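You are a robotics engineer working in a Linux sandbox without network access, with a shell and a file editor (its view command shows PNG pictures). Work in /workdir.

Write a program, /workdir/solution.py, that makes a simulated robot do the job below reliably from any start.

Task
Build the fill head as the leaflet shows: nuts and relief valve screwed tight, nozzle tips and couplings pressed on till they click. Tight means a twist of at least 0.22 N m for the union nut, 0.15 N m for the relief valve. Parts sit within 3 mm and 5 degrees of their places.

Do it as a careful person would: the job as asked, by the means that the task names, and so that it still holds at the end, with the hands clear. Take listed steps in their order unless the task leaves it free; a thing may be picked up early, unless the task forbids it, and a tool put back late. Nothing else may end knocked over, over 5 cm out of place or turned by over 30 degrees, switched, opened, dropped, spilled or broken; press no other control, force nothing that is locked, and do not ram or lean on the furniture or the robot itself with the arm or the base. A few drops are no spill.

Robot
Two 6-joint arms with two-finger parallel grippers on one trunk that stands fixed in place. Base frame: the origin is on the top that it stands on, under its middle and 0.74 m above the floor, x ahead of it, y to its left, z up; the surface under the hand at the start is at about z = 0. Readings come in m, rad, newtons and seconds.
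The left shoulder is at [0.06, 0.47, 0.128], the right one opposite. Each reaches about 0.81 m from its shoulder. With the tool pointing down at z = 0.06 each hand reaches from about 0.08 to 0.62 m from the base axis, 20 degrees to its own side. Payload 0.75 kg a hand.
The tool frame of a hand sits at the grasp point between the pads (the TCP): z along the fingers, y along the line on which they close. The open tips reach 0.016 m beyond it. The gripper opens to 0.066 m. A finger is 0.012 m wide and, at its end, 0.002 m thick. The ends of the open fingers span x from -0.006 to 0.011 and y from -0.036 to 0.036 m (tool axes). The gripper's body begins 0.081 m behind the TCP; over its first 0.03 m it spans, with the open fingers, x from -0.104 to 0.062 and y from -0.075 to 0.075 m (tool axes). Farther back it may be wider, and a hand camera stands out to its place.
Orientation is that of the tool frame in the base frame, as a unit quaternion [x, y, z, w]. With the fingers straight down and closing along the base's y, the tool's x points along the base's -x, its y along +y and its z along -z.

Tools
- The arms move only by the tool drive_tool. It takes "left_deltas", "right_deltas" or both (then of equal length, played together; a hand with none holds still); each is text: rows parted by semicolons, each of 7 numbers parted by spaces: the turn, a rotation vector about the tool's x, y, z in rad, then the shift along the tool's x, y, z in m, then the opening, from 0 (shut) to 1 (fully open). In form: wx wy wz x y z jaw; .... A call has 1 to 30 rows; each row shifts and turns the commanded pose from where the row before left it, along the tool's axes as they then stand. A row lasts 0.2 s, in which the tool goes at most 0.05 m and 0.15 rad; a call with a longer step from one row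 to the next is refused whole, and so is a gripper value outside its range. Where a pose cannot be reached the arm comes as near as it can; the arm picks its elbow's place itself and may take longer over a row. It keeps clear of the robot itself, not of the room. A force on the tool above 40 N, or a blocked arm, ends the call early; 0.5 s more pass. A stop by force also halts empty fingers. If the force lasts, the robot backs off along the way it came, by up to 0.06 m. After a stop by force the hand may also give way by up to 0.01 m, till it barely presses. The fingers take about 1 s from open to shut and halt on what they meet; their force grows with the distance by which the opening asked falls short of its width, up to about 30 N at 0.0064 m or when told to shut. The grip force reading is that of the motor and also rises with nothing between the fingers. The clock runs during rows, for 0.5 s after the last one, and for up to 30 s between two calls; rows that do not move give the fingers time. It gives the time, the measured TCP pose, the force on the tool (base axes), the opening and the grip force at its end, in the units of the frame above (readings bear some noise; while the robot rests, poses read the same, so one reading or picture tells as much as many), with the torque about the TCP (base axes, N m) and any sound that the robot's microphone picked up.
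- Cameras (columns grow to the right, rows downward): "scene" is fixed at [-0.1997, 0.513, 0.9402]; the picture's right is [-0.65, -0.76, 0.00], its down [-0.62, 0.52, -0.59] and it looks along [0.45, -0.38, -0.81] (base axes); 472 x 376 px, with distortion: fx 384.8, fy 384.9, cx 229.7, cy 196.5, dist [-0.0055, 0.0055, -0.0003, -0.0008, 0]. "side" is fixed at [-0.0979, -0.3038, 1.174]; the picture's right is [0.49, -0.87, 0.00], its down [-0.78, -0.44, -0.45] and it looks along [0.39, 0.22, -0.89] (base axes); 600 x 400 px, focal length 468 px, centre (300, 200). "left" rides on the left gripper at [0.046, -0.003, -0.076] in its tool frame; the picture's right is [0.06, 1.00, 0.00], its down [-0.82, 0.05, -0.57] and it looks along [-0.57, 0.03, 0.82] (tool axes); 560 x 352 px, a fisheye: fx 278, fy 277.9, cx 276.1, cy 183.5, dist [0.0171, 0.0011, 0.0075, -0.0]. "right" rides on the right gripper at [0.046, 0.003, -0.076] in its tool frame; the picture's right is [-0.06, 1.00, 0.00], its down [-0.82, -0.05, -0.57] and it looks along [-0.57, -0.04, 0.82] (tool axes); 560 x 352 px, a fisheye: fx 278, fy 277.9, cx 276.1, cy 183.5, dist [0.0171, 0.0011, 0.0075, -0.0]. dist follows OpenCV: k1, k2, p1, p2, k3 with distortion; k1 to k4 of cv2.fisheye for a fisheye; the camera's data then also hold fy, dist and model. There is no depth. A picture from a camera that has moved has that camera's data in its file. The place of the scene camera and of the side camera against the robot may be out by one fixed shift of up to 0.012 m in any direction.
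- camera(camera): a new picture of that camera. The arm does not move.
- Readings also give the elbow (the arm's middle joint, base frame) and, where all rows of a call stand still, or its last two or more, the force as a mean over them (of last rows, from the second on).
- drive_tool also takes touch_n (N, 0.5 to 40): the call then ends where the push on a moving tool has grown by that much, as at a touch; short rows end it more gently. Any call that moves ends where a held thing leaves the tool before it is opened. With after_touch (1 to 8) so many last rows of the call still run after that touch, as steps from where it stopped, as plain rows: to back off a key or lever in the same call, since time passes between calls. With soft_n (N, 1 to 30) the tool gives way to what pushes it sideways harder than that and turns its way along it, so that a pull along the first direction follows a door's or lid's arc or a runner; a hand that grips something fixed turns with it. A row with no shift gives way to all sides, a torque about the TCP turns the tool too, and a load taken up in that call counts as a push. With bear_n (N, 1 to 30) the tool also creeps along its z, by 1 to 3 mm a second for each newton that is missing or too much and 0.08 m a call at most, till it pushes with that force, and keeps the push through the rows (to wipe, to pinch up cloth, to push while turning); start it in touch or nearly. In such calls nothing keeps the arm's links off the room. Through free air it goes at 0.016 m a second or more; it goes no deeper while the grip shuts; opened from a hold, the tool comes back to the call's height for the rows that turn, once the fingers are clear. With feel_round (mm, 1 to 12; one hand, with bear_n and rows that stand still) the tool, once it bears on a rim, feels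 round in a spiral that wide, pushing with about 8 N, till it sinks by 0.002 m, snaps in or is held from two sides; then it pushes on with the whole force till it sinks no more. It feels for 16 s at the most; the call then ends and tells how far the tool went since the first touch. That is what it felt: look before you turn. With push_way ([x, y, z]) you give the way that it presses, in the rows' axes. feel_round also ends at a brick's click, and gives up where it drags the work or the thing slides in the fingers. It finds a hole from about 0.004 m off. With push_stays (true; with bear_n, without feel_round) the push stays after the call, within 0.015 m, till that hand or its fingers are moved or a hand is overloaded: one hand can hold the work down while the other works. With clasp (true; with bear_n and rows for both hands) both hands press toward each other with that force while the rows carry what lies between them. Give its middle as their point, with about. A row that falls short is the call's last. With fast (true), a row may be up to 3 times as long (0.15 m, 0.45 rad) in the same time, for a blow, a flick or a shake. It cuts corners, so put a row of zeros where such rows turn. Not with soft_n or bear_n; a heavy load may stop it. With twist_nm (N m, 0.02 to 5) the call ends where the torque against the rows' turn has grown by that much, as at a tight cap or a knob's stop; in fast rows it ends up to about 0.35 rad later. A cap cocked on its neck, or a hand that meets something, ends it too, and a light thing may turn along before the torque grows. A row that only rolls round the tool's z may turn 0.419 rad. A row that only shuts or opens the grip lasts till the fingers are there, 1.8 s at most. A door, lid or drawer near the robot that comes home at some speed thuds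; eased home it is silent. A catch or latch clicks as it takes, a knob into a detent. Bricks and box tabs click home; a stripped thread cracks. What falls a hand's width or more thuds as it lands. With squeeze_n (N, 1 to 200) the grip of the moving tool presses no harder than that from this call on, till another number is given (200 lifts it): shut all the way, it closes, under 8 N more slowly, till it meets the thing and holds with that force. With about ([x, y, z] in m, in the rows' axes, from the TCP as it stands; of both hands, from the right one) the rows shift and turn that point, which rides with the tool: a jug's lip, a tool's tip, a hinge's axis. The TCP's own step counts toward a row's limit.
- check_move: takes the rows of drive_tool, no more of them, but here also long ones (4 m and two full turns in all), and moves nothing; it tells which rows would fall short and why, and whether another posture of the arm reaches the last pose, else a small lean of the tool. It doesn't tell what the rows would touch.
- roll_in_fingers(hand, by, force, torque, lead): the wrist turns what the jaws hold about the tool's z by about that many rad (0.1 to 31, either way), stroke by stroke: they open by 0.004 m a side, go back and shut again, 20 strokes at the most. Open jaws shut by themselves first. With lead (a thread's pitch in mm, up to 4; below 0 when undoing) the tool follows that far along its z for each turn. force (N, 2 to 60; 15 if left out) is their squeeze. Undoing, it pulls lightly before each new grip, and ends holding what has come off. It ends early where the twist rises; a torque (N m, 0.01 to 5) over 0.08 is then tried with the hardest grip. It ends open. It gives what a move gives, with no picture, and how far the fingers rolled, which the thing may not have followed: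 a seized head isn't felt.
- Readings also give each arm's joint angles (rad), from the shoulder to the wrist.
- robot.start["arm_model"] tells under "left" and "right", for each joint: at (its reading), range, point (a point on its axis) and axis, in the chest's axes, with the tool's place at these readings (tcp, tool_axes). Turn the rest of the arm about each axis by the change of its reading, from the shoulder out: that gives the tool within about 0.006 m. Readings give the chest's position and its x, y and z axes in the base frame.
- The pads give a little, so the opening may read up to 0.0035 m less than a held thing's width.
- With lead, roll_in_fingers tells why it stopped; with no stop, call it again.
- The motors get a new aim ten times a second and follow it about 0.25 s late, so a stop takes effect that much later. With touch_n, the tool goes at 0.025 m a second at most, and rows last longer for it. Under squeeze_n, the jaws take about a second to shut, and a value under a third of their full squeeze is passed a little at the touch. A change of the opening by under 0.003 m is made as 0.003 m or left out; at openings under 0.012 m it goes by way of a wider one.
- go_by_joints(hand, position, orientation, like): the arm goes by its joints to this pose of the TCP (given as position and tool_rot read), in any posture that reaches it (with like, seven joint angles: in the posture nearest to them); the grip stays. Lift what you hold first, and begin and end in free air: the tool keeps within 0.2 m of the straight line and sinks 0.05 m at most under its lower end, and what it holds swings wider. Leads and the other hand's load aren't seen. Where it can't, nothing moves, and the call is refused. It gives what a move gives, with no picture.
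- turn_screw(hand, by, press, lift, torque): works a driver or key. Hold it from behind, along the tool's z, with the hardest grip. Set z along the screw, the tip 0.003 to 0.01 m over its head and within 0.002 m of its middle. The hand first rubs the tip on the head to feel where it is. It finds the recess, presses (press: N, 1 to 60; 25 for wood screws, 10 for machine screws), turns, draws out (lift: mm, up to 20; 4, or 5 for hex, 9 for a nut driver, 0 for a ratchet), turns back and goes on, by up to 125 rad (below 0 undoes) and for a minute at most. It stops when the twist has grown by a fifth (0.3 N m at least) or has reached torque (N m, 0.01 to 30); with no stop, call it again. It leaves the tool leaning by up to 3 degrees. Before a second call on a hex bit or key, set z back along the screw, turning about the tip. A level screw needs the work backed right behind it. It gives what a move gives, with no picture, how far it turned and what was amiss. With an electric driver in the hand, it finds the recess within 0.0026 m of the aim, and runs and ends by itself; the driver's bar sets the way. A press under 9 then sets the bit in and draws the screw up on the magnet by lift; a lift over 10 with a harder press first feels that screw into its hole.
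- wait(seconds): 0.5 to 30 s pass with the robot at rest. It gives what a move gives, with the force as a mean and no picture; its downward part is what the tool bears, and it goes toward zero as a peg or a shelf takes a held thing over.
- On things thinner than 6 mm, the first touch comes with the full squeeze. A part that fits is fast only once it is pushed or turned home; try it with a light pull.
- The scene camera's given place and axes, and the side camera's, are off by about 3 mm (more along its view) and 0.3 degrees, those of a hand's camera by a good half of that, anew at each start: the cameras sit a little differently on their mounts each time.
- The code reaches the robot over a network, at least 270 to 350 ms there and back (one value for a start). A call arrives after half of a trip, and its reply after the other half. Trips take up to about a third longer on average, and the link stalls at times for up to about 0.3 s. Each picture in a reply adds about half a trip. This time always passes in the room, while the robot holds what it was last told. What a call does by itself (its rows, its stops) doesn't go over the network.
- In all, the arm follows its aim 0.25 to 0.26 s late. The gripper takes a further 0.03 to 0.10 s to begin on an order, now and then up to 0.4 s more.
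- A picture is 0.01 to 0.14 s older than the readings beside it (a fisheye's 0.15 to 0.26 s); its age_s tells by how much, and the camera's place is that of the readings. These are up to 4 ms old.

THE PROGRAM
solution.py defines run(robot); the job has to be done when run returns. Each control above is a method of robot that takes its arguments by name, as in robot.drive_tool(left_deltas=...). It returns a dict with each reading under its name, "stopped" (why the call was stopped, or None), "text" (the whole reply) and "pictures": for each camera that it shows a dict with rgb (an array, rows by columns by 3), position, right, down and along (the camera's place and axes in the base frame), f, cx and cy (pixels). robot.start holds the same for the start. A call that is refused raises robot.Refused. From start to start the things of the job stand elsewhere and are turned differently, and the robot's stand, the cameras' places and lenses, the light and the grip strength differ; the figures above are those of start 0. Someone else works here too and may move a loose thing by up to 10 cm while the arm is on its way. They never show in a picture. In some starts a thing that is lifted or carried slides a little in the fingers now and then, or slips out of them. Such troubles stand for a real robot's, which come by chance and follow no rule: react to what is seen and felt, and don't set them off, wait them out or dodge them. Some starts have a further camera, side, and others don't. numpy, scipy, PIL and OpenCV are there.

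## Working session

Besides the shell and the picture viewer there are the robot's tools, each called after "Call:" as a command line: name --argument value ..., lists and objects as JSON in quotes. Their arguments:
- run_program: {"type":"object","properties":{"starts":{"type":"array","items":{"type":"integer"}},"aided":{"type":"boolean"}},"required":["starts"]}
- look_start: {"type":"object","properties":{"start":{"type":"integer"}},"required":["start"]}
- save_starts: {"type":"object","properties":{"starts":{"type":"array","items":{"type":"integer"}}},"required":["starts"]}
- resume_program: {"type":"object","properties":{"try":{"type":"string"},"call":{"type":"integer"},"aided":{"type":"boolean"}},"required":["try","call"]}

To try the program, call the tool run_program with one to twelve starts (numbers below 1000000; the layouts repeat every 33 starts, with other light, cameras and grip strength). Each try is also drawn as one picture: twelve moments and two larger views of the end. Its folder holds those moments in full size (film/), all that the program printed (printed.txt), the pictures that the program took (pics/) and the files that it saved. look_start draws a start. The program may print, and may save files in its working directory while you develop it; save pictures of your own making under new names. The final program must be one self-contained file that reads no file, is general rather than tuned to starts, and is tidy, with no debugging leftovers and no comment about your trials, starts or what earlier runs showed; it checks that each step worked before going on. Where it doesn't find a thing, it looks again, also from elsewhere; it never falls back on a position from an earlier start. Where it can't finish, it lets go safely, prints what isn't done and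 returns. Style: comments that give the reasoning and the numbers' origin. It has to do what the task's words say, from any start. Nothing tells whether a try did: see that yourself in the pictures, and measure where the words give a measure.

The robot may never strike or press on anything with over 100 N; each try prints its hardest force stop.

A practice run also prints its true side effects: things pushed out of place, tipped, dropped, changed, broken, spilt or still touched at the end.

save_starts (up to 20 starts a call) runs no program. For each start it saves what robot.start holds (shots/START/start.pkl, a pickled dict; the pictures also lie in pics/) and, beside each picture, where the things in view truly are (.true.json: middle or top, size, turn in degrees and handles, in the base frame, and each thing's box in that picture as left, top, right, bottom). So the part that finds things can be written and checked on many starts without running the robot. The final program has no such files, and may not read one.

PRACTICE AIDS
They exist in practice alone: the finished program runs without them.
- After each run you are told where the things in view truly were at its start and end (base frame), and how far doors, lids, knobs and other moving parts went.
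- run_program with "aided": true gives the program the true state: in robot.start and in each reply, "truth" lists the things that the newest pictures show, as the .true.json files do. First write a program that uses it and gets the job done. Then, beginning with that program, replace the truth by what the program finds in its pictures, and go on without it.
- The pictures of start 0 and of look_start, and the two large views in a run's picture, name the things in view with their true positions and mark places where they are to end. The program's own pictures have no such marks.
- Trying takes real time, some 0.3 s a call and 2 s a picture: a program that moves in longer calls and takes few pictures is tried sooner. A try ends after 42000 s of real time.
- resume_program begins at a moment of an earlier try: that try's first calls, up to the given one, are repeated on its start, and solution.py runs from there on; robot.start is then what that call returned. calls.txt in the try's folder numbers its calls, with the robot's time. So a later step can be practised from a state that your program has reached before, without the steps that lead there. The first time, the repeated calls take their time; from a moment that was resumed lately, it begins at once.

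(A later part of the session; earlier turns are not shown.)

```bash
cd /workdir; cat src/40_arm.py src/45_space.py
```

```text
# --------------------------------------------------------------------------
# The arms. Joints: waist, shoulder, elbow, forearm roll, wrist pitch, tool roll.
# --------------------------------------------------------------------------

# Link lengths from robot.start["arm_model"].
UPPER_ARM, FOREARM, HAND = np.array([0.05955, 0, 0.3]), 0.3, 0.1997
# Inside the joints' ranges, and away from the stretched elbow and the straight wrist.
LOWEST = np.array([-2.95, -1.65, 0.37, -2.85, 0.25, -2.9])
HIGHEST = np.array([2.95, 1.21, 3.0, 2.85, 2.17, 2.9])
# N m / rad, from the readings of force against the joints' deflections.
STIFFNESS = np.array([43, 265, 227, 10.4, 37, 10.4])
POINTING_DOWN = np.diag([-1.0, 1, -1])


class Trouble(Exception):
    """A step has not worked out; the text says how."""


def tool_turn(azimuth, tilt):
    """Fingers down, then raised by tilt towards the azimuth; the fisheye is then underneath."""
    return rot_z(azimuth) @ rot_y(-tilt) @ POINTING_DOWN


class Arm:
    """One arm: where its tool truly is, and how to get it to a pose in spite of friction.

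    The readings differ from the truth by degrees. A Kalman filter, fed by pictures of the
    manifold, learns the reasons: joint offsets, sag under gravity, play in the forearm, the
    base's place and the camera's mount. A last part holds only near the latest picture.
    """

    OFFSETS, SAG, PLAY, BASE, MOUNT, LOCAL = (slice(0, 6), slice(6, 10), 10, slice(11, 14),
                                              slice(14, 20), slice(20, 26))
    LOCAL_SPREAD = spread(1e-3, 1.5e-3, 2e-3, 5e-3, 4e-3, 3e-3)

    def __init__(self, robot, side):
        self.robot, self.side = robot, side
        self.sign = 1 if side == "left" else -1
        self.shoulder = np.add(robot.start["arm_model"][side]["point"][1], robot.start["chest position"])
        self.clicked = False
        self.read(robot.start)
        self.given_mount = invert(self.forward(self.q)) @ picture_pose(robot.start["pictures"][side])
        self.state = np.zeros(26)
        self.covariance = spread(0.02, 0.02, 0.025, 0.05, 0.05, 0.05, 1.5e-3, 3e-3, 0.01, 0.01, 0.01,
                                 0.008, 0.008, 0.005, *[0.003] * 3, *[0.002] * 3, *[0] * 6)
        self.covariance[self.LOCAL, self.LOCAL] = self.LOCAL_SPREAD
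        self.last_look = self.q
        self.command, self.aim, self.direction = self.q, self.q, np.zeros(6)
        self.jaw = self.jaw_sent = 1.0
        self.held = self.grip = self.style = self.table_tint = None
        # The pose from which the hand last went down to its work, and its opening there.
        self.above, self.opening = None, FULL_OPENING

    # ---- kinematics

    def links(self, q):
        """The frames of upper arm, forearm, forearm's end and tool."""
        upper = frame(rot_z(q[0]) @ rot_y(q[1]), self.shoulder)
        fore = upper @ frame(rot_y(q[2]), UPPER_ARM)
        wrist = fore @ frame(rot_z(q[3]), FOREARM * Z)
        pitch = rot_y(q[4])
        return upper, fore, wrist, wrist @ frame(pitch @ rot_z(q[5]), HAND * pitch[:, 2])

    def forward(self, q):
        return self.links(q)[3]

    def inverse(self, T):
        """The joints for a pose, with the wrist pitched down; None if it is out of reach."""
        wrist = T[:3, 3] - HAND * T[:3, 2] - self.shoulder
        upper, slant = norm(UPPER_ARM), np.arctan2(UPPER_ARM[0], UPPER_ARM[2])
        cosine = (wrist @ wrist - upper ** 2 - FOREARM ** 2) / (2 * upper * FOREARM)
        if abs(cosine) > 1:
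            return None
        bend, waist = np.arccos(cosine), heading(wrist)
        lean = np.arctan2(norm(wrist[:2]), wrist[2]) - np.arctan2(FOREARM * np.sin(bend), upper + FOREARM * cosine)
        M = (rot_z(waist) @ rot_y(lean + bend)).T @ T[:3, :3]
        return np.array([waist, lean - slant, bend + slant, np.arctan2(M[1, 2], M[0, 2]),
                         np.arccos(np.clip(M[2, 2], -1, 1)), np.arctan2(M[2, 1], -M[2, 0])])

    def gravity(self, q):
        """The torque of the arm's own weight on each joint; the masses (kg) are estimates."""
        upper, fore, wrist, tool = self.links(q)
        hand = 0.8 * (apply(tool, [-0.01, 0, -0.1]) - wrist[:3, 3])
        from_elbow = hand + 0.8 * FOREARM * fore[:3, 2] + 0.73 * 0.187 * fore[:3, 2]
        from_shoulder = from_elbow + upper[:3, :3] @ (1.53 * UPPER_ARM + 0.79 * 0.207 * Z)
        moments = np.array([from_shoulder, from_elbow, hand, hand])
        axes = np.array([upper[:3, 1], upper[:3, 1], fore[:3, 2], wrist[:3, 1]])
        return np.r_[0, 9.81 * (moments[:, 0] * axes[:, 1] - moments[:, 1] * axes[:, 0]), 0]

    # ---- the true pose

    def nearness(self, q):
        return np.exp(-norm(q - self.last_look) / 0.8)

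    def error(self, q, state, torque):
        """True joints minus read ones."""
        error = state[self.OFFSETS] + state[self.LOCAL] * self.nearness(q) + np.r_[0, state[self.SAG], 0] * torque
        error[3] += state[self.PLAY] * np.tanh(torque[3] / 0.05)
        return error

    def tool(self, q=None):
        q = self.q if q is None else q
        return shifted(self.forward(q + self.error(q, self.state, self.gravity(q))), self.state[self.BASE])

    def mount(self):
        return self.given_mount @ from_twist(self.state[self.MOUNT])

    def joints_for(self, T, exact=True):
        """The readings at which the tool truly has this pose; None outside the safe ranges.

        Plans are made without exact, and keep some of the range for later corrections.
        """
        true = self.inverse(shifted(T, -self.state[self.BASE]))
        if true is None:
            return None
        q = true - self.state[self.OFFSETS]
        for _ in range(2 if exact else 0):
            q = true - self.error(q, self.state, self.gravity(q))
        return q if np.minimum(q - LOWEST, HIGHEST - q).min() > (0 if exact else 0.05) else None

    def look(self):
        """A new picture, with the camera's pose as far as it is known."""
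        picture = self.robot.camera(camera=self.side)["pictures"][self.side]
        q = self.inverse(picture_pose(picture) @ invert(self.given_mount))
        if q is not None and abs(q - self.q).max() < 0.05:
            self.q = q
        kept = self.nearness(self.q)
        self.state[self.LOCAL] *= kept
        self.covariance[self.LOCAL] *= kept
        self.covariance[:, self.LOCAL] *= kept
        self.covariance[self.LOCAL, self.LOCAL] += (1 - 0.95 * kept ** 2) * self.LOCAL_SPREAD
        self.last_look = self.q
        return View(picture, self.tool() @ self.mount(), self.mount(), self.width, self.table_tint)

    def sensitivity(self, model):
        """How the state moves a model at this pose in the picture, as a twist in its axes."""
        torque = self.gravity(self.q)

        def camera(state):
            tool = shifted(self.forward(self.q + self.error(self.q, state, torque)), state[self.BASE])
            return tool @ self.given_mount @ from_twist(state[self.MOUNT])

        back = invert(model) @ camera(self.state)
        return np.array([to_twist(back @ invert(camera(self.state + 1e-5 * e)) @ model) / 1e-5
                         for e in np.eye(len(self.state))]).T

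    def learn(self, sensitivity, fit):
        """Take in a fit whose guess and spread came from the state by this sensitivity."""
        gain = self.covariance @ sensitivity.T @ fit.prior
        self.state = self.state + gain @ fit.twist
        self.covariance = self.covariance - gain @ (np.linalg.inv(fit.prior) - fit.covariance) @ gain.T

    def learn_mount(self, view):
        """The open fingers show where the camera sits on the hand."""
        sensitivity = np.zeros((6, len(self.state)))
        sensitivity[:, self.MOUNT] = -carry_over(view.mount)
        covariance = sensitivity @ self.covariance @ sensitivity.T + spread(*[1e-3] * 3, *[0.15 * MM] * 3)
        edges = finger_edges(self.width)
        fit = Fit(view, invert(view.mount), covariance, lambda eye: edges, view.lit)
        if fit.share < 0.7:
            return False
        self.learn(sensitivity, fit)
        view.mount, view.pose = self.mount(), self.tool() @ self.mount()
        return True

    # ---- moving

    def read(self, reply):
        self.reply = reply
        turn = Rotation.from_quat(reply[self.side + "_tool_rot"]).as_matrix()
        q = self.inverse(frame(turn, reply[self.side + "_position"]))
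        self.q = self.joint_readings(reply) if q is None else q
        self.width, self.thrust = reply[self.side + "_gripper_width"], reply[self.side + "_force"][2]
        self.clicked |= bool(re.search("heard:.*(snap|click)", reply.get("text", "")))

    def joint_signs(self):
        """The left arm counts its waist and its two rolls the other way round."""
        return np.array([-self.sign, 1, 1, -self.sign, 1, -self.sign])

    def joint_readings(self, reply):
        return np.delete(reply[self.side + "_joint angles"], 2) * self.joint_signs()

    def lag(self, q, direction):
        """Command minus reading for joints that arrive in this direction (from measured steps)."""
        torque = self.gravity(q)
        sag = np.array([0, 3, 7.5, 0, 1, 0]) + np.array([0, 2.8, 0, 8, 5, 0]) * torque
        friction = np.array([2.2, 9.5, 7.5, 2.5, 3.3, 2.8]) + np.array([0, 1.35, 0, 0, 0, 0]) * abs(torque)
        return (direction * friction - sag) * 1e-3

    def yielding(self, q, point):
        """How far (rad) the joints give when this point of the tool presses down with one newton."""
        heights = [apply(self.forward(q + 1e-5 * e), point)[2] for e in np.eye(6)]
        return (apply(self.forward(q), point)[2] - heights) / 1e-5 / STIFFNESS

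    def synchronise(self):
        """Make the robot's commanded pose a known one: rows only tell changes."""
        command = self.q + self.lag(self.q, np.zeros(6))
        T = self.forward(command)
        self.read(self.robot.go_by_joints(
            hand=self.side, position=T[:3, 3].tolist(), orientation=Rotation.from_matrix(T[:3, :3]).as_quat().tolist(),
            like=np.insert(command * self.joint_signs(), 2, 0).tolist()))
        self.command, self.aim, self.direction = command, self.q, np.zeros(6)

    def send(self, commands, step=45 * MM, pause=1, **options):
        """Drive the commanded joints through these values, a row going one step at the most."""
        poses, last = [self.forward(self.command)], self.command
        for command in commands:
            count = 1
            while True:
                part = [self.forward(last + (command - last) * (k + 1) / count) for k in range(count)]
                rows = np.array([to_twist(invert(a) @ b) for a, b in zip(poses[-1:] + part, part)])
                excess = max(norm(rows[:, :3]).max() / 0.14, norm(rows[:, 3:]).max() / step,
                             abs(command - last).max() / count / 0.2)
                if excess <= 1:
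                    break
                count = max(count + 1, int(count * excess))
            poses, last = poses + part, command
        # A row that only changes the opening lasts till the fingers are there.
        rows = [np.zeros(6)] * int(self.jaw != self.jaw_sent)
        rows += [to_twist(invert(a) @ b) for a, b in zip(poses, poses[1:])] + [np.zeros(6)] * pause
        self.jaw_sent = self.jaw
        for first in range(0, len(rows), 30):
            text = ";".join(" ".join(f"{v:.7f}" for v in (*row, self.jaw)) for row in rows[first:first + 30])
            self.read(self.robot.drive_tool(**{self.side + "_deltas": text}, **options))
            barred = "out of reach" in self.reply["text"]
            if barred or self.reply["stopped"]:
                # A stop puts the command where the tool is, but keeps most of what held the arm up.
                self.command = self.q + 0.75 * self.lag(self.q, np.zeros(6))
                self.aim, self.direction = self.q, np.zeros(6)
                self.check_load()
                if barred:
                    raise Trouble("the " + self.side + " arm would meet the robot's own body")
                return False
        self.command = last
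        self.check_load()
        return True

    def check_load(self):
        if self.held and self.width < 3 * MM:
            part, self.held = self.held, None
            part.pose, part.state = self.tool() @ self.grip, "lost"
            raise Trouble("the " + part.shape.name + " has slipped out of the fingers")

    def follow(self, path, free=True, load=0, **options):
        """Bring the readings through these joint values; load is what the joints will give by.

        False if the robot stopped the move.
        """
        commands = []
        for q in path:
            self.direction = np.where(abs(q - self.aim) > 1.2e-3, np.sign(q - self.aim), self.direction)
            self.aim = q
            commands.append(q + self.lag(q, self.direction) + load)
        if not self.send(commands, **options):
            return False
        if free:
            self.trim()
        return True

    def trim(self):
        """Book what a free move has left over as an error in the command, so the next makes up for it.

        The tool's place drifts slowly, so most of its error stays; its turn mostly scatters.
        """
        aimed, reached = self.forward(self.aim), self.forward(self.q)
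        standing = self.inverse(frame(aimed[:3, :3], reached[:3, 3]))
        if standing is not None and norm(reached[:3, 3] - aimed[:3, 3]) < 16 * MM:
            self.command = self.command + 0.7 * (standing - self.aim) + 0.25 * (self.q - standing)

    def miss(self, T, point=(0, 0, 0)):
        """How far a point that rides with the tool is from where this pose would have it."""
        return apply(T, point) - apply(self.tool(), point)

    def home_in(self, T, point=(0, 0, 0), within=0.5 * MM):
        """Come down to the pose again until a point of the tool is that near its place, seen from above.

        Every joint backs off and arrives the way it will go on, so that friction acts alike each time.
        Arrivals still scatter, so a little more is allowed with each try.
        """
        for allowed in within + 0.1 * MM * np.arange(9):
            q, above = self.joints_for(T), self.joints_for(shifted(T, 3 * MM * Z))
            if q is None or above is None or norm(self.miss(T, point) * [1, 1, 0.25]) < allowed:
                return
            onward = np.where(abs(q - above) > 0.4e-3, np.sign(q - above), np.where(self.direction < 0, -1, 1))
            back = q - onward * np.maximum(abs(q - above), [3e-3, 6e-3, 4e-3, 3e-3, 3e-3, 3e-3])
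            self.follow([back, back, q])

    def set_jaw(self, width, **options):
        self.jaw = float(np.clip(width / FULL_OPENING, 0, 1))
        self.send([], **options)


# --------------------------------------------------------------------------
# Free space.
# --------------------------------------------------------------------------

# Behind the fingers, in tool axes: their rail, the fisheye on its bracket, a second
# camera's housing, and motor with wrist. Last the forearm, in its own axes.
HAND_BODY = [Hull(Box(*ends).corners) for ends in (
    ((-20, -77, -104), (30, 77, -79)), ((-40, -50, -125), (30, 50, -85)), ((30, -12, -110), (62, 12, -72)),
    ((-124, -24, -140), (-30, 24, -92)), ((-36, -42, -230), (42, 42, -100)))]
FOREARM_BODY = Hull(Box((-32, -40, -300), (32, 40, 30)).corners)
POLE = Turned([(60, 0), (60, 45), (40, 45), (40, 600)])
ARM_BASE, BASE_BOX = Turned([(103, 0), (103, 8), (72, 79), (42, 79), (42, 190)]), Box((-195, -52, 0), (-60, 52, 65))
# The robot keeps its hand, as read, out of this cylinder round the arm's base (probed with check_move).
KEEP_OUT = Turned([(120, 0), (120, 78)])
# The other arm, roughly: upper arm, forearm and hand, each in its own axes.
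LIMBS = Box((-40, -50, 0), (90, 50, 340)), Box((-40, -50, 0), (40, 50, 300)), Box((-125, -80, -230), (65, 80, 20))


@lru_cache(None)
def hand_hulls(width_mm):
    return [Hull(finger_corners(width_mm * MM, side)) for side in (1, -1)] + HAND_BODY


class Space:
    """Tells how near an arm comes to a set of bodies and to the table."""

    FAR = 30 * MM

    def __init__(self, bodies, floor=0.0):
        self.columns, self.floor = np.vstack([body.skin() for body in bodies]).T.copy(), floor
        self.squares = (self.columns ** 2).sum(0)

    def around(self, T, z):
        """The points within 0.2 m of a place on a frame's z axis, as columns in that frame's axes."""
        centre = T[:3, 3] + z * T[:3, 2]
        near = self.squares - 2 * centre @ self.columns < 0.2 ** 2 - centre @ centre
        return T[:3, :3].T @ (self.columns.compress(near, 1) - T[:3, 3:])

    def gap(self, arm, q, width, load=None):
        """load is a hull that rides with the tool. The fingertips may come close to the table."""
        _, _, wrist, tool = (shifted(T, arm.state[arm.BASE]) for T in arm.links(q + arm.state[arm.OFFSETS]))
        hand = hand_hulls(round(width / MM))
        hulls, points = hand + ([load] if load else []), self.around(tool, -0.08)
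        heights = [(hull.corners @ tool[2, :3]).min() + tool[2, 3] - self.floor for hull in hulls]
        gap = min(min(heights[:2]) + 5 * MM, *heights[2:], FOREARM_BODY.gap(self.around(wrist, -0.13), self.FAR))
        for hull in hulls:
            gap = hull.gap(points, gap)
        if norm((tool[:3, 3] - arm.shoulder)[:2]) < 0.27 and tool[2, 3] < 0.14:
            barred = apply(invert(arm.forward(q)), KEEP_OUT.skin + arm.shoulder * [1, 1, 0]).T.copy()
            for hull in hand:
                gap = hull.gap(barred, gap)
        return gap

    def passes(self, arm, path, width, load, margin):
        """Whether the joint path keeps the margin; near its ends, only as much as they have."""
        first, last = (self.gap(arm, q, width, load) - 2 * MM for q in (path[0], path[-1]))
        for a, b in zip(path, path[1:]):
            count = 1 + int(sweep(b - a) / 0.03)
            for q in np.linspace(a, b, count, endpoint=False)[::-1]:
                needed = min(margin, first + 5 * margin * sweep(q - path[0]), last + 5 * margin * sweep(q - path[-1]))
                if self.gap(arm, q, width, load) < needed:
                    return False
        return True

    def route(self, arm, goal, width, load=None, margin=20 * MM):
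        """Joint values that lead to the goal: straight if that is free, else over the top."""
        start, rng = arm.q, np.random.default_rng(0)
        if self.passes(arm, [start, goal], width, load, margin):
            return [goal]
        lifts = [(0.05, 0), (0.1, 0), (0.1, 0.08), (0.18, 0.03), (0.26, 0.05), (0.26, 0.18)]
        for attempt in range(120):
            up, back = lifts[attempt % len(lifts)]
            vias = [raised(arm, start, up, back), raised(arm, goal, up, back)]
            if attempt >= len(lifts):
                detour = np.mean(vias, 0) + rng.normal(0, 1, 6) * [0.3, 0.25, 0.25, 0.3, 0.3, 0.6]
                vias = [vias[0]] * rng.integers(2) + [np.clip(detour, LOWEST, HIGHEST)] + [vias[1]] * rng.integers(2)
            if self.passes(arm, [start, *vias, goal], width, load, margin * (1 - attempt / 140)):
                return [*vias, goal]
        raise Trouble("no free way for the " + arm.side + " arm")


def sweep(change):
    """About how far any point of the hand goes for this change of the joints."""
    return norm(change * [0.55, 0.55, 0.4, 0.17, 0.22, 0.13])


def raised(arm, q, up, back):
    """The posture with the wrist higher and drawn back, and the tool turned as little as may be."""
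    T = arm.forward(q)
    wrist = T[:3, 3] - HAND * T[:3, 2] - arm.shoulder
    height = min(wrist[2] + up, max(wrist[2], 0.46))
    out = np.clip(norm(wrist[:2]) - back, min(norm(wrist[:2]), 0.25), np.sqrt(0.59 ** 2 - height ** 2))
    lifted = arm.inverse(shifted(T, np.r_[unit(wrist[:2]) * out, height] - wrist))
    return q if lifted is None else np.clip(lifted, LOWEST, HIGHEST)
```

```bash
cd /workdir; cat src/50_cell.py src/55_grasps.py
```

```text
# --------------------------------------------------------------------------
# The work cell: what stands where, and looking at it.
# --------------------------------------------------------------------------

# The line of sight (tool axes) through the middle of the picture's part above the fingers.
SIGHT = unit(np.array([-0.3, 0, 0.95]))
# The tallest loose things, the tubes in their rack, stay below this.
UNSEEN_HEIGHT = 135 * MM
# A thing is there if it shows with this clarity; the bare table gives about half of it.
CLEAR = 0.3


def table_tint(view):
    """The tint of the bare table, which fills most of a picture taken from high up."""
    tint = view.tint()[(view.free > 0) & (view.rgb[..., 1] > 40)]
    tint = tint[tint[:, 1] > -0.1]
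    return np.median(tint[tint[:, 0] > np.percentile(tint[:, 0], 90) - 0.1], 0)


class Cell:
    def __init__(self, robot):
        self.robot = robot
        self.arms = [Arm(robot, "left"), Arm(robot, "right")]
        self.manifold = None
        self.plate, self.parts, self.rack, self.seats = [], [], [], leaflet_steps()
        # Until the table has been surveyed, tubes may stand anywhere and the leaflet anywhere behind.
        self.floor, self.rng = UNSEEN_HEIGHT, np.random.default_rng(0)
        self.leaflet = [Body(Box((0, -550, 0), (10, 550, 270)), frame(at=0.5 * X))]

    def bodies(self, without=()):
        stand = [Body(shape, frame(at=(arm.shoulder + arm.state[arm.BASE]) * [1, 1, 0]))
                 for arm in self.arms for shape in (ARM_BASE, BASE_BOX)]
        return [b for b in [Body(POLE, frame())] + stand + self.plate + self.rack + self.leaflet + self.parts
                if b not in without]

    def other(self, arm):
        return self.arms[arm is self.arms[0]]

    def space(self, arm, without=()):
        upper, fore, _, tool = self.other(arm).links(self.other(arm).q)
        limbs = [Body(shape, pose) for shape, pose in zip(LIMBS, (upper, fore, tool))]
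        return Space(self.bodies([arm.held, *without]) + limbs, self.floor)

    def travel(self, arm, goal):
        arm.above = None
        load = arm.held and Hull(apply(arm.grip, arm.held.shape.skin))
        path = self.space(arm).route(arm, goal, max(arm.width, arm.jaw * FULL_OPENING), load)
        if not arm.follow(path):
            raise Trouble("stopped on the way: " + arm.reply["stopped"])

    def viewpoint(self, arm, target, azimuth, tilt, distance):
        """The joints at which the hand camera has the target in the free part of its picture."""
        turn = tool_turn(azimuth, tilt)
        return arm.joints_for(frame(turn, target - turn @ (distance * SIGHT + arm.given_mount[:3, 3])), False)

    # ---- the manifold, and the arms' errors

    def find_manifold(self, view):
        """Its place in a plan of the picture: a grey rectangle of its size with table beside it."""
        step = 4 * MM
        x, y = np.meshgrid(np.arange(0.1, 0.48, step), np.arange(-0.45, 0.45, step), indexing="ij")
        uv = view.pixels(np.stack([x, y, 0 * x + PLATE_TOP], -1))
        grey = sample(view.foreign().astype(np.float32), uv) * (sample(view.rgb, uv)[..., 0] > 55)
        vote = ((2 * grey - 1) * view.shows(uv)).astype(np.float32)
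        size = np.round((PLATE.high - PLATE.low)[1::-1] / step).astype(int)
        inner, outer = (cv2.boxFilter(vote, -1, tuple(size + k), normalize=False) for k in (0, 12))
        score = (2 * inner - outer) / size.prod()
        best = np.unravel_index(score.argmax(), score.shape)
        return frame(at=(x[best], y[best], 0)) if score[best] > 0.85 else None

    def landmarks(self, arm):
        """The edges of the manifold and of the tubes that stand in it, as far as nothing hides them."""
        if arm.held:
            arm.held.pose = arm.tool() @ arm.grip
        near = [b for b in self.bodies(self.plate[:6] + self.leaflet) if norm(b.pose[:2, 3] - self.manifold[:2, 3]) < 0.3]
        sources = [unhidden(manifold_edges, self.manifold, near)]
        for seat in self.seats:
            if seat.kind is TUBE and seat.part:
                sources.append(unhidden(lambda eye, at=seat.place: moved_edges(frame(at=at), TUBE.edges(eye - at)[::2]),
                                        self.manifold, [body for body in near if body is not seat.part] + self.plate[:1]))
        return lambda eye: np.vstack([source(eye) for source in sources])

    def sight_manifold(self, arm, view=None):
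        """Take a picture and correct the arm's model by where the manifold shows in it."""
        view = view or arm.look()
        sensitivity = arm.sensitivity(self.manifold)
        covariance = sensitivity @ arm.covariance @ sensitivity.T + spread(*[3e-4] * 3, *[0.1 * MM] * 3)
        fit = Fit(view, invert(view.pose) @ self.manifold, covariance, self.landmarks(arm))
        view.fixed = fit.matched >= 25 and fit.share > 0.6 and fit.surprise() < 5
        if view.fixed:
            arm.learn(sensitivity, fit)
            view.pose, view.mount = arm.tool() @ arm.mount(), arm.mount()
        view.fit = fit
        return view

    def sight_loose(self, arm, part, shift):
        """Find a part near where it is thought to rest. Its known height also corrects the arm's model."""
        view, middle = self.sight_manifold(arm), part.middle()
        sensitivity = arm.sensitivity(part.pose)
        covariance = sensitivity @ arm.covariance @ sensitivity.T + resting_spread(part.pose, middle, shift, 0.1, 0.5 * MM)
        near = [body for body in self.bodies([part]) if body.distance(middle[None])[0] < 0.12]
        fit = Fit(view, invert(view.pose) @ part.pose, covariance, unhidden(part.shape.edges, part.pose, near))
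        if fit.matched < 10 or fit.quality < CLEAR:
            part.state = "lost"
            raise Trouble("the " + part.shape.name + " is not where it was")
        arm.learn(sensitivity, fit)
        part.pose = arm.tool() @ arm.mount() @ fit.pose

    def place_manifold(self, pose):
        self.manifold = pose
        pieces = [(PLATE, 0 * Z), (BRACKETS, 0 * Z), *((PORT, place) for place in PORT_PLACES),
                  (POST, BEER_PLACE), (STUD, STUD_PLACE), (POST, GAS_PLACE)]
        self.plate = [Body(shape, shifted(pose, place)) for shape, place in pieces]

    def calibrate(self, arm):
        """Look at the manifold from high up in postures that differ as much as they can."""
        rng, space, first = self.rng, self.space(arm), self.manifold is None
        if first:
            # The manifold is put where the first picture has it; the base's place takes up the error.
            arm.covariance[arm.BASE, arm.BASE] += spread(0.03, 0.03, 0)
        postures = []
        while len(postures) < 60:
            target = (0.3 * X if first else self.manifold[:3, 3]) + [0, rng.uniform(-0.05, 0.15) * arm.sign, PLATE_TOP]
            q = self.viewpoint(arm, target, rng.uniform(-np.pi, np.pi), rng.uniform(-0.7, 0.7), rng.uniform(0.2, 0.34))
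            if q is not None and abs(q[5]) < 2.2 and abs(q[3]) < 1.3 and space.gap(arm, q, FULL_OPENING) >= space.FAR:
                postures.append(q)
        postures.sort(key=lambda q: -(arm.forward(q) @ arm.given_mount)[2, 3] + 0.3 * arm.forward(q)[2, 2])
        done, tints, mounted = [], [], False
        while len(done) < 7:
            if len(postures) < 44:
                raise Trouble("the " + arm.side + " hand's camera doesn't make out the manifold")
            q = postures.pop(0)
            self.travel(arm, q)
            view = arm.look()
            mounted = mounted or arm.learn_mount(view)
            tints.append(table_tint(view))
            arm.table_tint = view.table_tint = np.median(tints, 0)
            if self.manifold is None and (pose := self.find_manifold(view)) is not None:
                self.place_manifold(pose)
            if self.manifold is not None and self.sight_manifold(arm, view).fixed:
                done.append(q)
                postures.sort(key=lambda p: -norm((p - np.array(done)) * [2, 1, 1, 1, 1, 0.4]).min())
        # Put the room's origin back where the robot has its own, as well as the arms so far tell.
        calibrated = [arm] if first else self.arms
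        error = np.mean([each.state[each.BASE] for each in calibrated], 0) * [1, 1, 0]
        for each in calibrated:
            each.state[each.BASE] -= error
        self.place_manifold(shifted(self.manifold, -error))

    def park(self, arm):
        q = arm.joints_for(frame(tool_turn(0.5 * arm.sign, 0), (0.3, 0.6 * arm.sign, 0.27)))
        if abs(q - arm.q).max() > 0.1:
            self.travel(arm, q)

    # ---- the loose things

    def survey_postures(self, arm, scatter):
        """High over the arm's half of the table, with the camera turned all ways."""
        stations, space = [(0.24, 0.20), (0.38, 0.16), (0.42, 0.36), (0.41, 0.56), (0.28, 0.62), (0.28, 0.40)], self.space(arm)
        for k, (x, y) in enumerate(stations):
            at = np.array([x, y * arm.sign, 0.23]) + scatter * self.rng.uniform(-1, 1, 3) * [0.05, 0.1, 0]
            for roll in np.array([-2.1, 0, 2.1])[::(-1) ** k] + scatter * self.rng.uniform(-0.7, 0.7):
                for tilt in (-0.15, 0, 0.15):
                    q = arm.joints_for(frame(tool_turn(heading(at - arm.shoulder) + roll, tilt), at))
                    if q is not None and space.gap(arm, q, FULL_OPENING) > 20 * MM:
                        yield q
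                        break

    def missing(self):
        """The kinds of part of which fewer are known than the leaflet needs."""
        return list(Counter(seat.kind for seat in self.seats) - Counter(part.shape for part in self.parts))

    def survey(self):
        """Look the table over; while parts are missing, again from other places."""
        views, self.floor = [], UNSEEN_HEIGHT
        for attempt in range(3):
            for arm in self.arms:
                arm.jaw = 1.0
                for q in self.survey_postures(arm, attempt > 0):
                    self.travel(arm, q)
                    views.append(self.sight_manifold(arm))
                self.park(arm)
            self.take_stock(views)
            if not self.missing():
                break
        self.floor = 0.0

    def take_stock(self, views):
        """Keep what is still seen in its place, and look for the rest where the table isn't bare."""
        self.rack = [rack for rack in self.rack if clarity(rack, views, self.bodies(), 1.5 * MM) > CLEAR]
        self.parts = [part for part in self.parts if part.state == "fitted"
                      or part.state == "loose" and clarity(part, views, self.bodies(), 1.5 * MM) > CLEAR]
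        known = self.bodies(self.leaflet)
        plan, found = Plan(views, known), []
        # The rack is the narrowest thing that is wider than a bell.
        for blob in plan.blobs(55 * MM):
            pose, length, width = plan.rectangle(blob)
            if 0.39 < length < 0.48 and 0.5 < pose[0, 3] < 0.8 and width > 0.08:
                turn = rot_z((heading(pose[:3, 1]) + np.pi / 2) % np.pi - np.pi / 2)
                foot = frame(turn, pose[:3, 3] - turn[:, 0] * width / 2)
                self.leaflet = [Body(LEAFLET_FOOT, foot), Body(LEAFLET, foot @ frame(rot_y(LEAFLET_LEAN)))]
                plan.strike(pose, length, width)
            elif abs(length - 0.195) < 0.02 and abs(width - 0.067) < 0.015 and plan.apart(blob):
                self.rack = [Body(RACK, pose)]
                clarity(self.rack[0], views, known, 3 * MM)
                plan.strike(pose, length, width)
        for blob in plan.blobs(6 * MM):
            if plan.rectangle(blob)[1] < 0.13 and plan.apart(blob):
                found += identify(plan, blob, self.missing(), views, known)
        for rack, place in product(self.rack, RACK_PLACES):
            tube = Part(TUBE, frame(at=apply(rack.pose, place)))
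            found.append((clarity(tube, views, known + self.rack, 1 * MM), tube))
        for value, part in sorted(found, key=lambda each: -each[0]):
            vacant = all(norm(part.middle() - other.middle()) > 15 * MM for other in self.parts)
            if value > CLEAR and vacant and part.shape in self.missing():
                self.parts.append(part)
# --------------------------------------------------------------------------
# Choosing grips. The parts are round, so a grip is given by its style and
# by the hand's spin about the part's axis.
# --------------------------------------------------------------------------

# As a rule the pads close across the part's axis at its waist, and the hand leans from that axis.
# A part that lies against something is pinched wherever there is room: askew, at any share of its length.
Style = namedtuple("Style", "lean skew share", defaults=[0, None])
STYLES = [Style(np.radians(lean)) for lean in [0, 180] + [
    side * lean for lean in (12, 25, 37, 45, 52, 62, 76, 90, 106, 120, 135, 155) for side in (1, -1)]]
PINCHES = [Style(*each) for each in product(np.radians([55, 72, 90, 108, 125]), np.arange(16) * np.pi / 8, (0.2, 0.5, 0.8))]
SPINS = np.arange(24) * np.pi / 12
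# The point (tool axes) that grips: in the pads' middle, 6 mm short of their ends.
PAD = np.array([3.5, 0, 10]) * MM
# Beyond this tilt of the hand its body meets the table or the manifold.
MOST_TILT = 1.1
# A push at a greater lean bends the wrist too much to stay straight.
MOST_PRESSING_LEAN = 0.5
# What a hand must keep from other things at a grip; it is placed to about 1.5 mm.
LEAST_GAP, EASY_GAP = 2.5 * MM, 12 * MM
# What it is worth to save setting a part down once more, against tilt (rad) and tight gaps.
LEG_COST = 3
# The room between each open finger and the part, and what it costs to have less of it.
SPARES = (5 * MM, 0), (2.5 * MM, 1.5)


@lru_cache(None)
def grip_for(kind, style):
    """A part's pose in the tool, and its width between the pads.

    At lean 0 its top points at the wrist; above 0, to the fisheye's side.
    """
    turn = rot_y(np.pi / 2 - style.lean) @ rot_z(style.skew) @ rot_y(np.pi / 2)
    if not style.share:
        return frame(turn, PAD - kind.waist * turn[:, 2]), kind.girth
    grip = frame(turn, PAD - style.share * kind.length * turn[:, 2])
    x, y, _ = (apply(grip, kind.skin) - PAD).T
    y = y[abs(x) < 12 * MM]
    return shifted(grip, -(y.max() + y.min()) / 2 * Y), np.ptp(y)


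def strain(q):
    """A cost that grows near the joints' limits and the stretched elbow, where the arm is placed less well."""
    cramped = np.maximum(0.3 - np.minimum(q - LOWEST, HIGHEST - q), 0).sum()
    return 0.3 * abs(q[3]) + 0.1 * abs(q[5]) + 4 * cramped + 2.5 * max(1.1 - q[2], 0)


Hold = namedtuple("Hold", "cost arm style grip tool width opening")
Leg = namedtuple("Leg", "cost start take goal give")


class Station:
    """A pose at which a part is taken up or set down, by a straight move of rise from above."""

    def __init__(self, planner, space, kind, pose, rise, seat=None):
        self.arms, self.failures = planner.arms, planner.failures
        self.space, self.kind, self.pose, self.rise = space, kind, pose, rise
        self.seat, self.holds = seat, {}

    def hold(self, arm, style):
        """The best way for this arm to hold the part here in this style; None if there is none."""
        if (arm, style) not in self.holds:
            self.holds[arm, style] = self.search(arm, style)
        return self.holds[arm, style]

    def search(self, arm, style):
        kind, standing = self.kind, abs(self.pose[2, 2]) > 0.99
        if style.share and standing or self.seat and self.seat.pressed and abs(style.lean) > MOST_PRESSING_LEAN:
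            return None
        options, best, axis = [], None, along(self.pose[:3, 2], self.pose[:3, 3])
        grip, width = grip_for(kind, style)
        if style.share:     # the pads hold best square to the part, near its middle
            doubt = 2 * abs(np.sin(2 * style.skew)) + 3 * abs(style.share - 0.5)
        else:               # at a lean of 0.47 the fisheye sees a part end on, and can't tell where a long one's foot is
            doubt = (kind.length / 0.09) ** 2 * np.exp(-((style.lean - 0.47) / 0.4) ** 2)
        # The fingers close along a level line: any line will do for a standing part.
        for spin in SPINS if standing else (0, np.pi):
            tool = axis @ frame(rot_z(spin)) @ invert(grip)
            tilt = np.arccos(-tool[2, 2].clip(-1, 1))
            if tilt < MOST_TILT and (q := arm.joints_for(tool, False)) is not None:
                cost = strain(q) + tilt + doubt + self.failures[kind, arm, style]
                options += [Hold(cost + extra, arm, style, grip, tool, width, width + 2 * spare)
                            for spare, extra in SPARES if width + 2 * spare < FULL_OPENING]
        for option in sorted(options, key=lambda hold: hold.cost):
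            if best and option.cost > best.cost:
                break
            gap = self.gap(option)
            cost = option.cost + 3 * max(0, 1 - gap / EASY_GAP)
            if gap > LEAST_GAP and (not best or cost < best.cost):
                best = option._replace(cost=cost)
        return best

    def gap(self, hold):
        """The least gap that the open hand keeps on its way down to a hold."""
        least = np.inf
        for height in np.linspace(0, self.rise, 2 + int(self.rise / (25 * MM))):
            q = hold.arm.joints_for(shifted(hold.tool, height * Z), False)
            least = min(least, 0 if q is None else self.space.gap(hold.arm, q, hold.opening))
            if least <= LEAST_GAP:
                break
        return least

    def link(self, other, styles=STYLES):
        """The best leg by which one arm brings the part from here to another station, or None."""
        first, second = sorted((self, other), key=lambda station: -len(station.holds))
        legs = [Leg(self.hold(*how).cost + other.hold(*how).cost, self, self.hold(*how), other, other.hold(*how))
                for how in product(self.arms, styles) if first.hold(*how) and second.hold(*how)]
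        return min(legs, key=lambda leg: leg.cost, default=None)


def cheapest(ways):
    return min(ways, key=lambda way: sum(leg.cost + LEG_COST for leg in way), default=None)


def plan_way(start, goal, stops):
    """The legs that bring a part from start to goal, set down at up to two of the stops between."""
    ways = [[leg] for leg in [start.link(goal)] if leg]
    if ways and ways[0][0].cost < LEG_COST + 2:
        return ways[0]
    if not any(start.hold(*how) for how in product(start.arms, STYLES)):
        return None
    firsts, lasts = [], []
    for stop in stops:
        last = stop.link(goal)
        first = start.link(stop) if last or len(firsts) < 12 else None
        firsts, lasts = firsts + [first] * bool(first), lasts + [last] * bool(last)
        if first and last:
            ways.append([first, last])
            if len(ways) > 8:
                break
    if not ways:
        for first, last in product(*(sorted(legs, key=lambda leg: leg.cost)[:8] for legs in (firsts, lasts))):
            if middle := first.goal.link(last.start):
                ways.append([first, middle, last])
    return cheapest(ways)
```

```bash
cd /workdir; cat src/58_ways.py src/60_hands.py
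```

```text
class Planner(Cell):
    RISE = 40 * MM      # over a loose part: the fingers then clear its neighbours, and it fills the picture

    def __init__(self, robot):
        super().__init__(robot)
        # How often a grip (kind, arm, lean) has come to nothing; it costs that much more.
        self.failures = Counter()

    def seat_pose(self, seat, height=0.0):
        return shifted(self.manifold, seat.place + height * Z)

    def bare_spots(self, part):
        """Places on the table with room for a part and the fingers, spread out, the most useful first."""
        grid = np.array(list(product(np.arange(0.1, 0.5, 0.02), np.arange(-0.5, 0.5, 0.02), [10 * MM])))
        room = np.min([body.distance(grid) for body in self.bodies([part])], 0) - part.shape.length / 2
        grid, room = grid[room > 25 * MM], room[room > 25 * MM]
        # Both arms reach best in the middle, in front of the manifold.
        worth = np.minimum(room, 60 * MM) * 4 - norm(grid - 0.18 * X)
        spots = []
        for spot in grid[np.argsort(-worth)]:
            if all(norm(spot - other) > 0.05 + 0.12 * abs(spot[1]) for other in spots):
                spots.append(spot)
        return spots

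    def stops(self, part, space, rests, seat=None):
        """Stations at which a part may wait: a tube in a free port, anything on the table."""
        kind = part.shape
        for other in self.seats if kind is TUBE else ():
            inside = self.seat_pose(other, 30 * MM)[None, :3, 3]
            taken = any(each.distance(inside)[0] < 0 for each in self.parts if each.state != "held")
            if other.kind is TUBE and other is not seat and not taken:
                yield self.seat_station(other, space)
        for spot, rest in product(self.bare_spots(part), rests):
            for yaw in np.arange(12) * 5 * np.pi / 6 if rest else [0]:
                yield Station(self, space, kind, kind.resting(rest, yaw, spot), self.RISE)

    def seat_station(self, seat, space):
        height = 0 if seat.pressed else seat.rest
        return Station(self, space, seat.kind, self.seat_pose(seat, height), seat.entry - height + 15 * MM, seat)

    def way(self, part, seat):
        space = Space(self.bodies([part]))
        start = Station(self, space, part.shape, part.pose, self.RISE)
        return plan_way(start, self.seat_station(seat, space), self.stops(part, space, part.shape.rests[:2], seat))

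    def clearing(self, part):
        """A leg that brings a hemmed-in part, or else one of its neighbours, into the open; with that part."""
        near = [each for each in self.parts if each.state == "loose" and norm(each.middle() - part.middle()) < 0.1]
        for each in sorted(near, key=lambda each: norm(each.middle() - part.middle())):
            space = Space(self.bodies([each]))
            start = Station(self, space, each.shape, each.pose, self.RISE)
            stops = (stop for stop in self.stops(each, space, each.shape.rests[:2])
                     if not stop.seat and norm(stop.pose[:3, 3] - part.middle()) > 0.1)
            legs = (start.link(stop, STYLES + PINCHES) for stop in stops)
            if legs := list(islice(filter(None, legs), 4)):
                return each, min(legs, key=lambda leg: leg.cost)
        return None, None

    def next_leg(self, seat):
        """The part to take up next for this seat, and where to bring it."""
        for part in self.candidates(seat):
            if way := self.way(part, seat):
                return part, way[0]
        for blocked in self.candidates(seat):
            part, leg = self.clearing(blocked)
            if leg:
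                return part, leg
        raise Trouble("there is no " + seat.kind.name + " that a hand can bring")

    def candidates(self, seat):
        """The loose parts that may go on a seat, the nearest first."""
        parts = [part for part in self.parts if part.shape is seat.kind and part.state == "loose"]
        if seat.kind is COUPLING:
            # The grey one goes on first, and is told by being the brighter of the two.
            return [] if COUPLING in self.missing() else [max(parts, key=lambda part: part.shade)]
        return sorted(parts, key=lambda part: norm(part.middle() - self.seat_pose(seat)[:3, 3]))
# --------------------------------------------------------------------------
# Taking parts up and setting them down.
# --------------------------------------------------------------------------

FULL_SQUEEZE = 200
# A free hand stays up to 5 mm above its aim. Aimed this far below, it bears with about 12 N.
BEARING = 7.5 * MM


class Hands(Planner):
    def line(self, arm, start, end):
        """The joints along a straight move of the tool; None if some of it is out of reach."""
        move = to_twist(invert(start) @ end)
        count = 1 + int(norm(move[3:]) / (20 * MM) + norm(move[:3]) / 0.2)
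        path = [arm.joints_for(start @ from_twist(move * (k + 1) / count)) for k in range(count)]
        return None if any(q is None for q in path) else path

    def glide(self, arm, end, step=12 * MM, **options):
        path = self.line(arm, arm.tool(arm.aim), end)
        if path is None:
            raise Trouble("out of the " + arm.side + " arm's reach")
        return arm.follow(path, step=step, **options)

    def go_to(self, arm, tool):
        q = arm.joints_for(tool)
        if q is None:
            raise Trouble("out of the " + arm.side + " arm's reach")
        self.park(self.other(arm))
        self.travel(arm, q)
        arm.above = tool

    def open_to(self, arm, opening):
        """Have the fingers open this wide before the next move, and whenever they have to back out."""
        arm.opening, arm.jaw = opening, opening / FULL_OPENING

    def back_out(self, arm):
        """Go straight up to the height from which the hand came down."""
        if not arm.held and arm.width < arm.opening - 2 * MM:
            arm.set_jaw(arm.opening)
        if arm.above is not None:
            above, arm.above, tool = arm.above, None, arm.tool()
            straight = shifted(tool, max(above[2, 3] - tool[2, 3], 0) * Z)
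            self.glide(arm, straight if self.line(arm, tool, straight) else above)

    def sight_held(self, arm, view, doubt=0.1):
        """Fit the held part in the picture; the pads leave it free to slide and swing between them.

        doubt is 1 for a new grip. A small part's distance and lean show only weakly, so a slip
        is believed only if it explains clearly more of the picture.
        """
        kind, camera = arm.held.shape, invert(view.mount)
        fingers = [Body(hull, frame()) for hull in hand_hulls(round(arm.width / MM) + 2)[:2]]
        carry = carry_over(invert(arm.grip) @ frame(at=PAD))
        spreads = doubt ** 2 * spread(0.012, 0.02, 0.012, 1.2 * MM, 0.4 * MM, 1.2 * MM), spread(0.01, 0.15, 0.01, 4 * MM, 0.3 * MM, 4 * MM)
        firm, slid = (Fit(view, camera @ arm.grip, carry @ each @ carry.T,
                          unhidden(kind.edges, arm.grip, fingers, 0.3 * MM), view.lit) for each in spreads)
        if slid.quality > firm.quality + 0.15 and slid.share > 0.4:
            arm.grip = view.mount @ slid.pose
        elif doubt == 1 and firm.share > 0.5:
            arm.grip = view.mount @ firm.pose

    def take(self, part, hold, rise):
        arm, kind, expected = hold.arm, part.shape, part.pose
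        self.open_to(arm, hold.opening)
        self.go_to(arm, shifted(hold.tool, rise * Z))
        self.sight_loose(arm, part, 2.5 * MM)
        # The hand follows the part's shift and, if it lies on its side, its turn.
        waists = [apply(pose, kind.waist * Z) for pose in (expected, part.pose)]
        turn = (heading(part.pose[:3, 2]) - heading(expected[:3, 2])) * (abs(expected[2, 2]) < 0.9)
        tool = frame(rot_z(turn), np.r_[waists[1][:2], waists[0][2]]) @ frame(at=-waists[0]) @ hold.tool
        self.glide(arm, shifted(tool, 4 * MM * Z))
        arm.home_in(shifted(tool, 4 * MM * Z), within=0.8 * MM)
        self.glide(arm, tool, free=False)
        arm.set_jaw(0, squeeze_n=FULL_SQUEEZE)
        # The pads give by up to 3.5 mm. A part that is pinched askew may swing round to any width.
        if not (3 * MM if hold.style.share else hold.width - 4.5 * MM) < arm.width < hold.width + 1.5 * MM:
            part.state = "lost"
            raise Trouble("the fingers didn't close on the " + kind.name)
        arm.held, arm.style, part.state = part, hold.style, "held"
        arm.grip = invert(arm.tool()) @ tool @ hold.grip
        arm.grip[1, 3] = hold.grip[1, 3]
        self.glide(arm, shifted(tool, rise * Z))
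        self.sight_held(arm, arm.look(), 1)

    def over(self, hold, height):
        """The tool's pose that has the held part at this height over where the hold was to put it."""
        grip = hold.arm.grip
        swing = Rotation.align_vectors([grip[:3, 2]], [hold.grip[:3, 2]])[0].as_matrix()
        return shifted(hold.tool @ hold.grip, height * Z) @ invert(frame(swing @ hold.grip[:3, :3], grip[:3, 3]))

    def height(self, hold, q=None):
        """How far the held part's foot is over where the hold was to put it."""
        return (hold.arm.tool(q) @ hold.arm.grip - hold.tool @ hold.grip)[2, 3]

    def hover(self, hold, height, aside=0):
        """Bring the held part's foot right over its place, by the manifold in the hand's pictures."""
        arm = hold.arm
        self.glide(arm, shifted(self.over(hold, height), aside))
        for _ in range(3):
            self.sight_held(arm, self.sight_manifold(arm))
            tool = shifted(self.over(hold, height), aside)
            miss = norm(arm.miss(tool, arm.grip[:3, 3])[:2])
            arm.home_in(tool, arm.grip[:3, 3])
            if miss < 1.5 * MM:
                break

    def sink(self, hold, height, aside=0):
        """Go down step by step, till the part's foot is at this height (True) or bears on something."""
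        arm, top, free = hold.arm, self.height(hold), max(hold.arm.thrust, 3)
        while (now := self.height(hold)) > height + 1 * MM:
            # Rims come near the start and the end of the way; between them it is quicker.
            stride = np.clip(min(top - now - 20 * MM, now - height - 20 * MM), 0, 25 * MM)
            aim = max(now - BEARING - stride, height - 0.5 * BEARING)
            if not self.glide(arm, shifted(self.over(hold, aim), aside), step=7 * MM, free=False):
                return False
            # Pushed hard against a rim, a part would creep on by sliding between the pads.
            if now - self.height(hold) < (2.5 if arm.thrust > free + 11 else 0.7) * MM:
                break
        return self.height(hold) < height + 3 * MM

    def gauge(self, arm, seat):
        """How high a part stands over its seat, by a picture from close by."""
        part, view = seat.part, self.sight_manifold(arm)
        pose = self.seat_pose(seat, self.seat_height(seat))
        near = [b for b in self.bodies([part, *self.plate]) if b.distance(part.middle()[None])[0] < 0.12]
        fit = Fit(view, invert(view.pose) @ pose, spread(0.02, 0.02, 0.01, 0.7 * MM, 0.7 * MM, 3 * MM),
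                  unhidden(part.shape.edges, pose, near))
        if fit.share < 0.4:
            raise Trouble("the " + seat.name + " isn't seen on its seat")
        part.pose = view.pose @ fit.pose
        return self.seat_height(seat)

    def seat_height(self, seat):
        return (seat.part.pose - self.seat_pose(seat))[2, 3]

    def let_go(self, hold, state):
        arm, part = hold.arm, hold.arm.held
        part.pose, part.state, arm.held = arm.tool() @ arm.grip, state, None
        arm.opening = hold.opening
        arm.set_jaw(hold.opening)
        return part

    def lay_down(self, hold, station):
        arm = hold.arm
        self.go_to(arm, self.over(hold, station.rise))
        self.sight_held(arm, self.sight_manifold(arm))
        self.glide(arm, self.over(hold, 4 * MM))
        self.sink(hold, -1 * MM)
        part = self.let_go(hold, "loose")
        self.back_out(arm)
        part.pose = station.pose
        self.sight_loose(arm, part, 4 * MM)

    def insert(self, hold, station):
        """Bring the held part down on its seat, as far as it goes without force."""
        arm, seat = hold.arm, station.seat
        floor = (self.seat_pose(seat) - station.pose)[2, 3]
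        self.go_to(arm, self.over(hold, station.rise))
        seat.begun = True
        for attempt in range(7):
            aside = rot_z(attempt * 2.2) @ X * 1.3 * MM * (attempt > 1)
            self.hover(hold, floor + seat.entry + 5 * MM, aside)
            if self.sink(hold, max(floor + seat.rest, 0), aside):
                return
        raise Trouble("the " + seat.name + " doesn't go on")

    def put_down(self, hold, station):
        """Leave the held part at a stop."""
        if not station.seat:
            return self.lay_down(hold, station)
        self.insert(hold, station)
        self.let_go(hold, "loose").pose = station.pose
        self.back_out(hold.arm)
```

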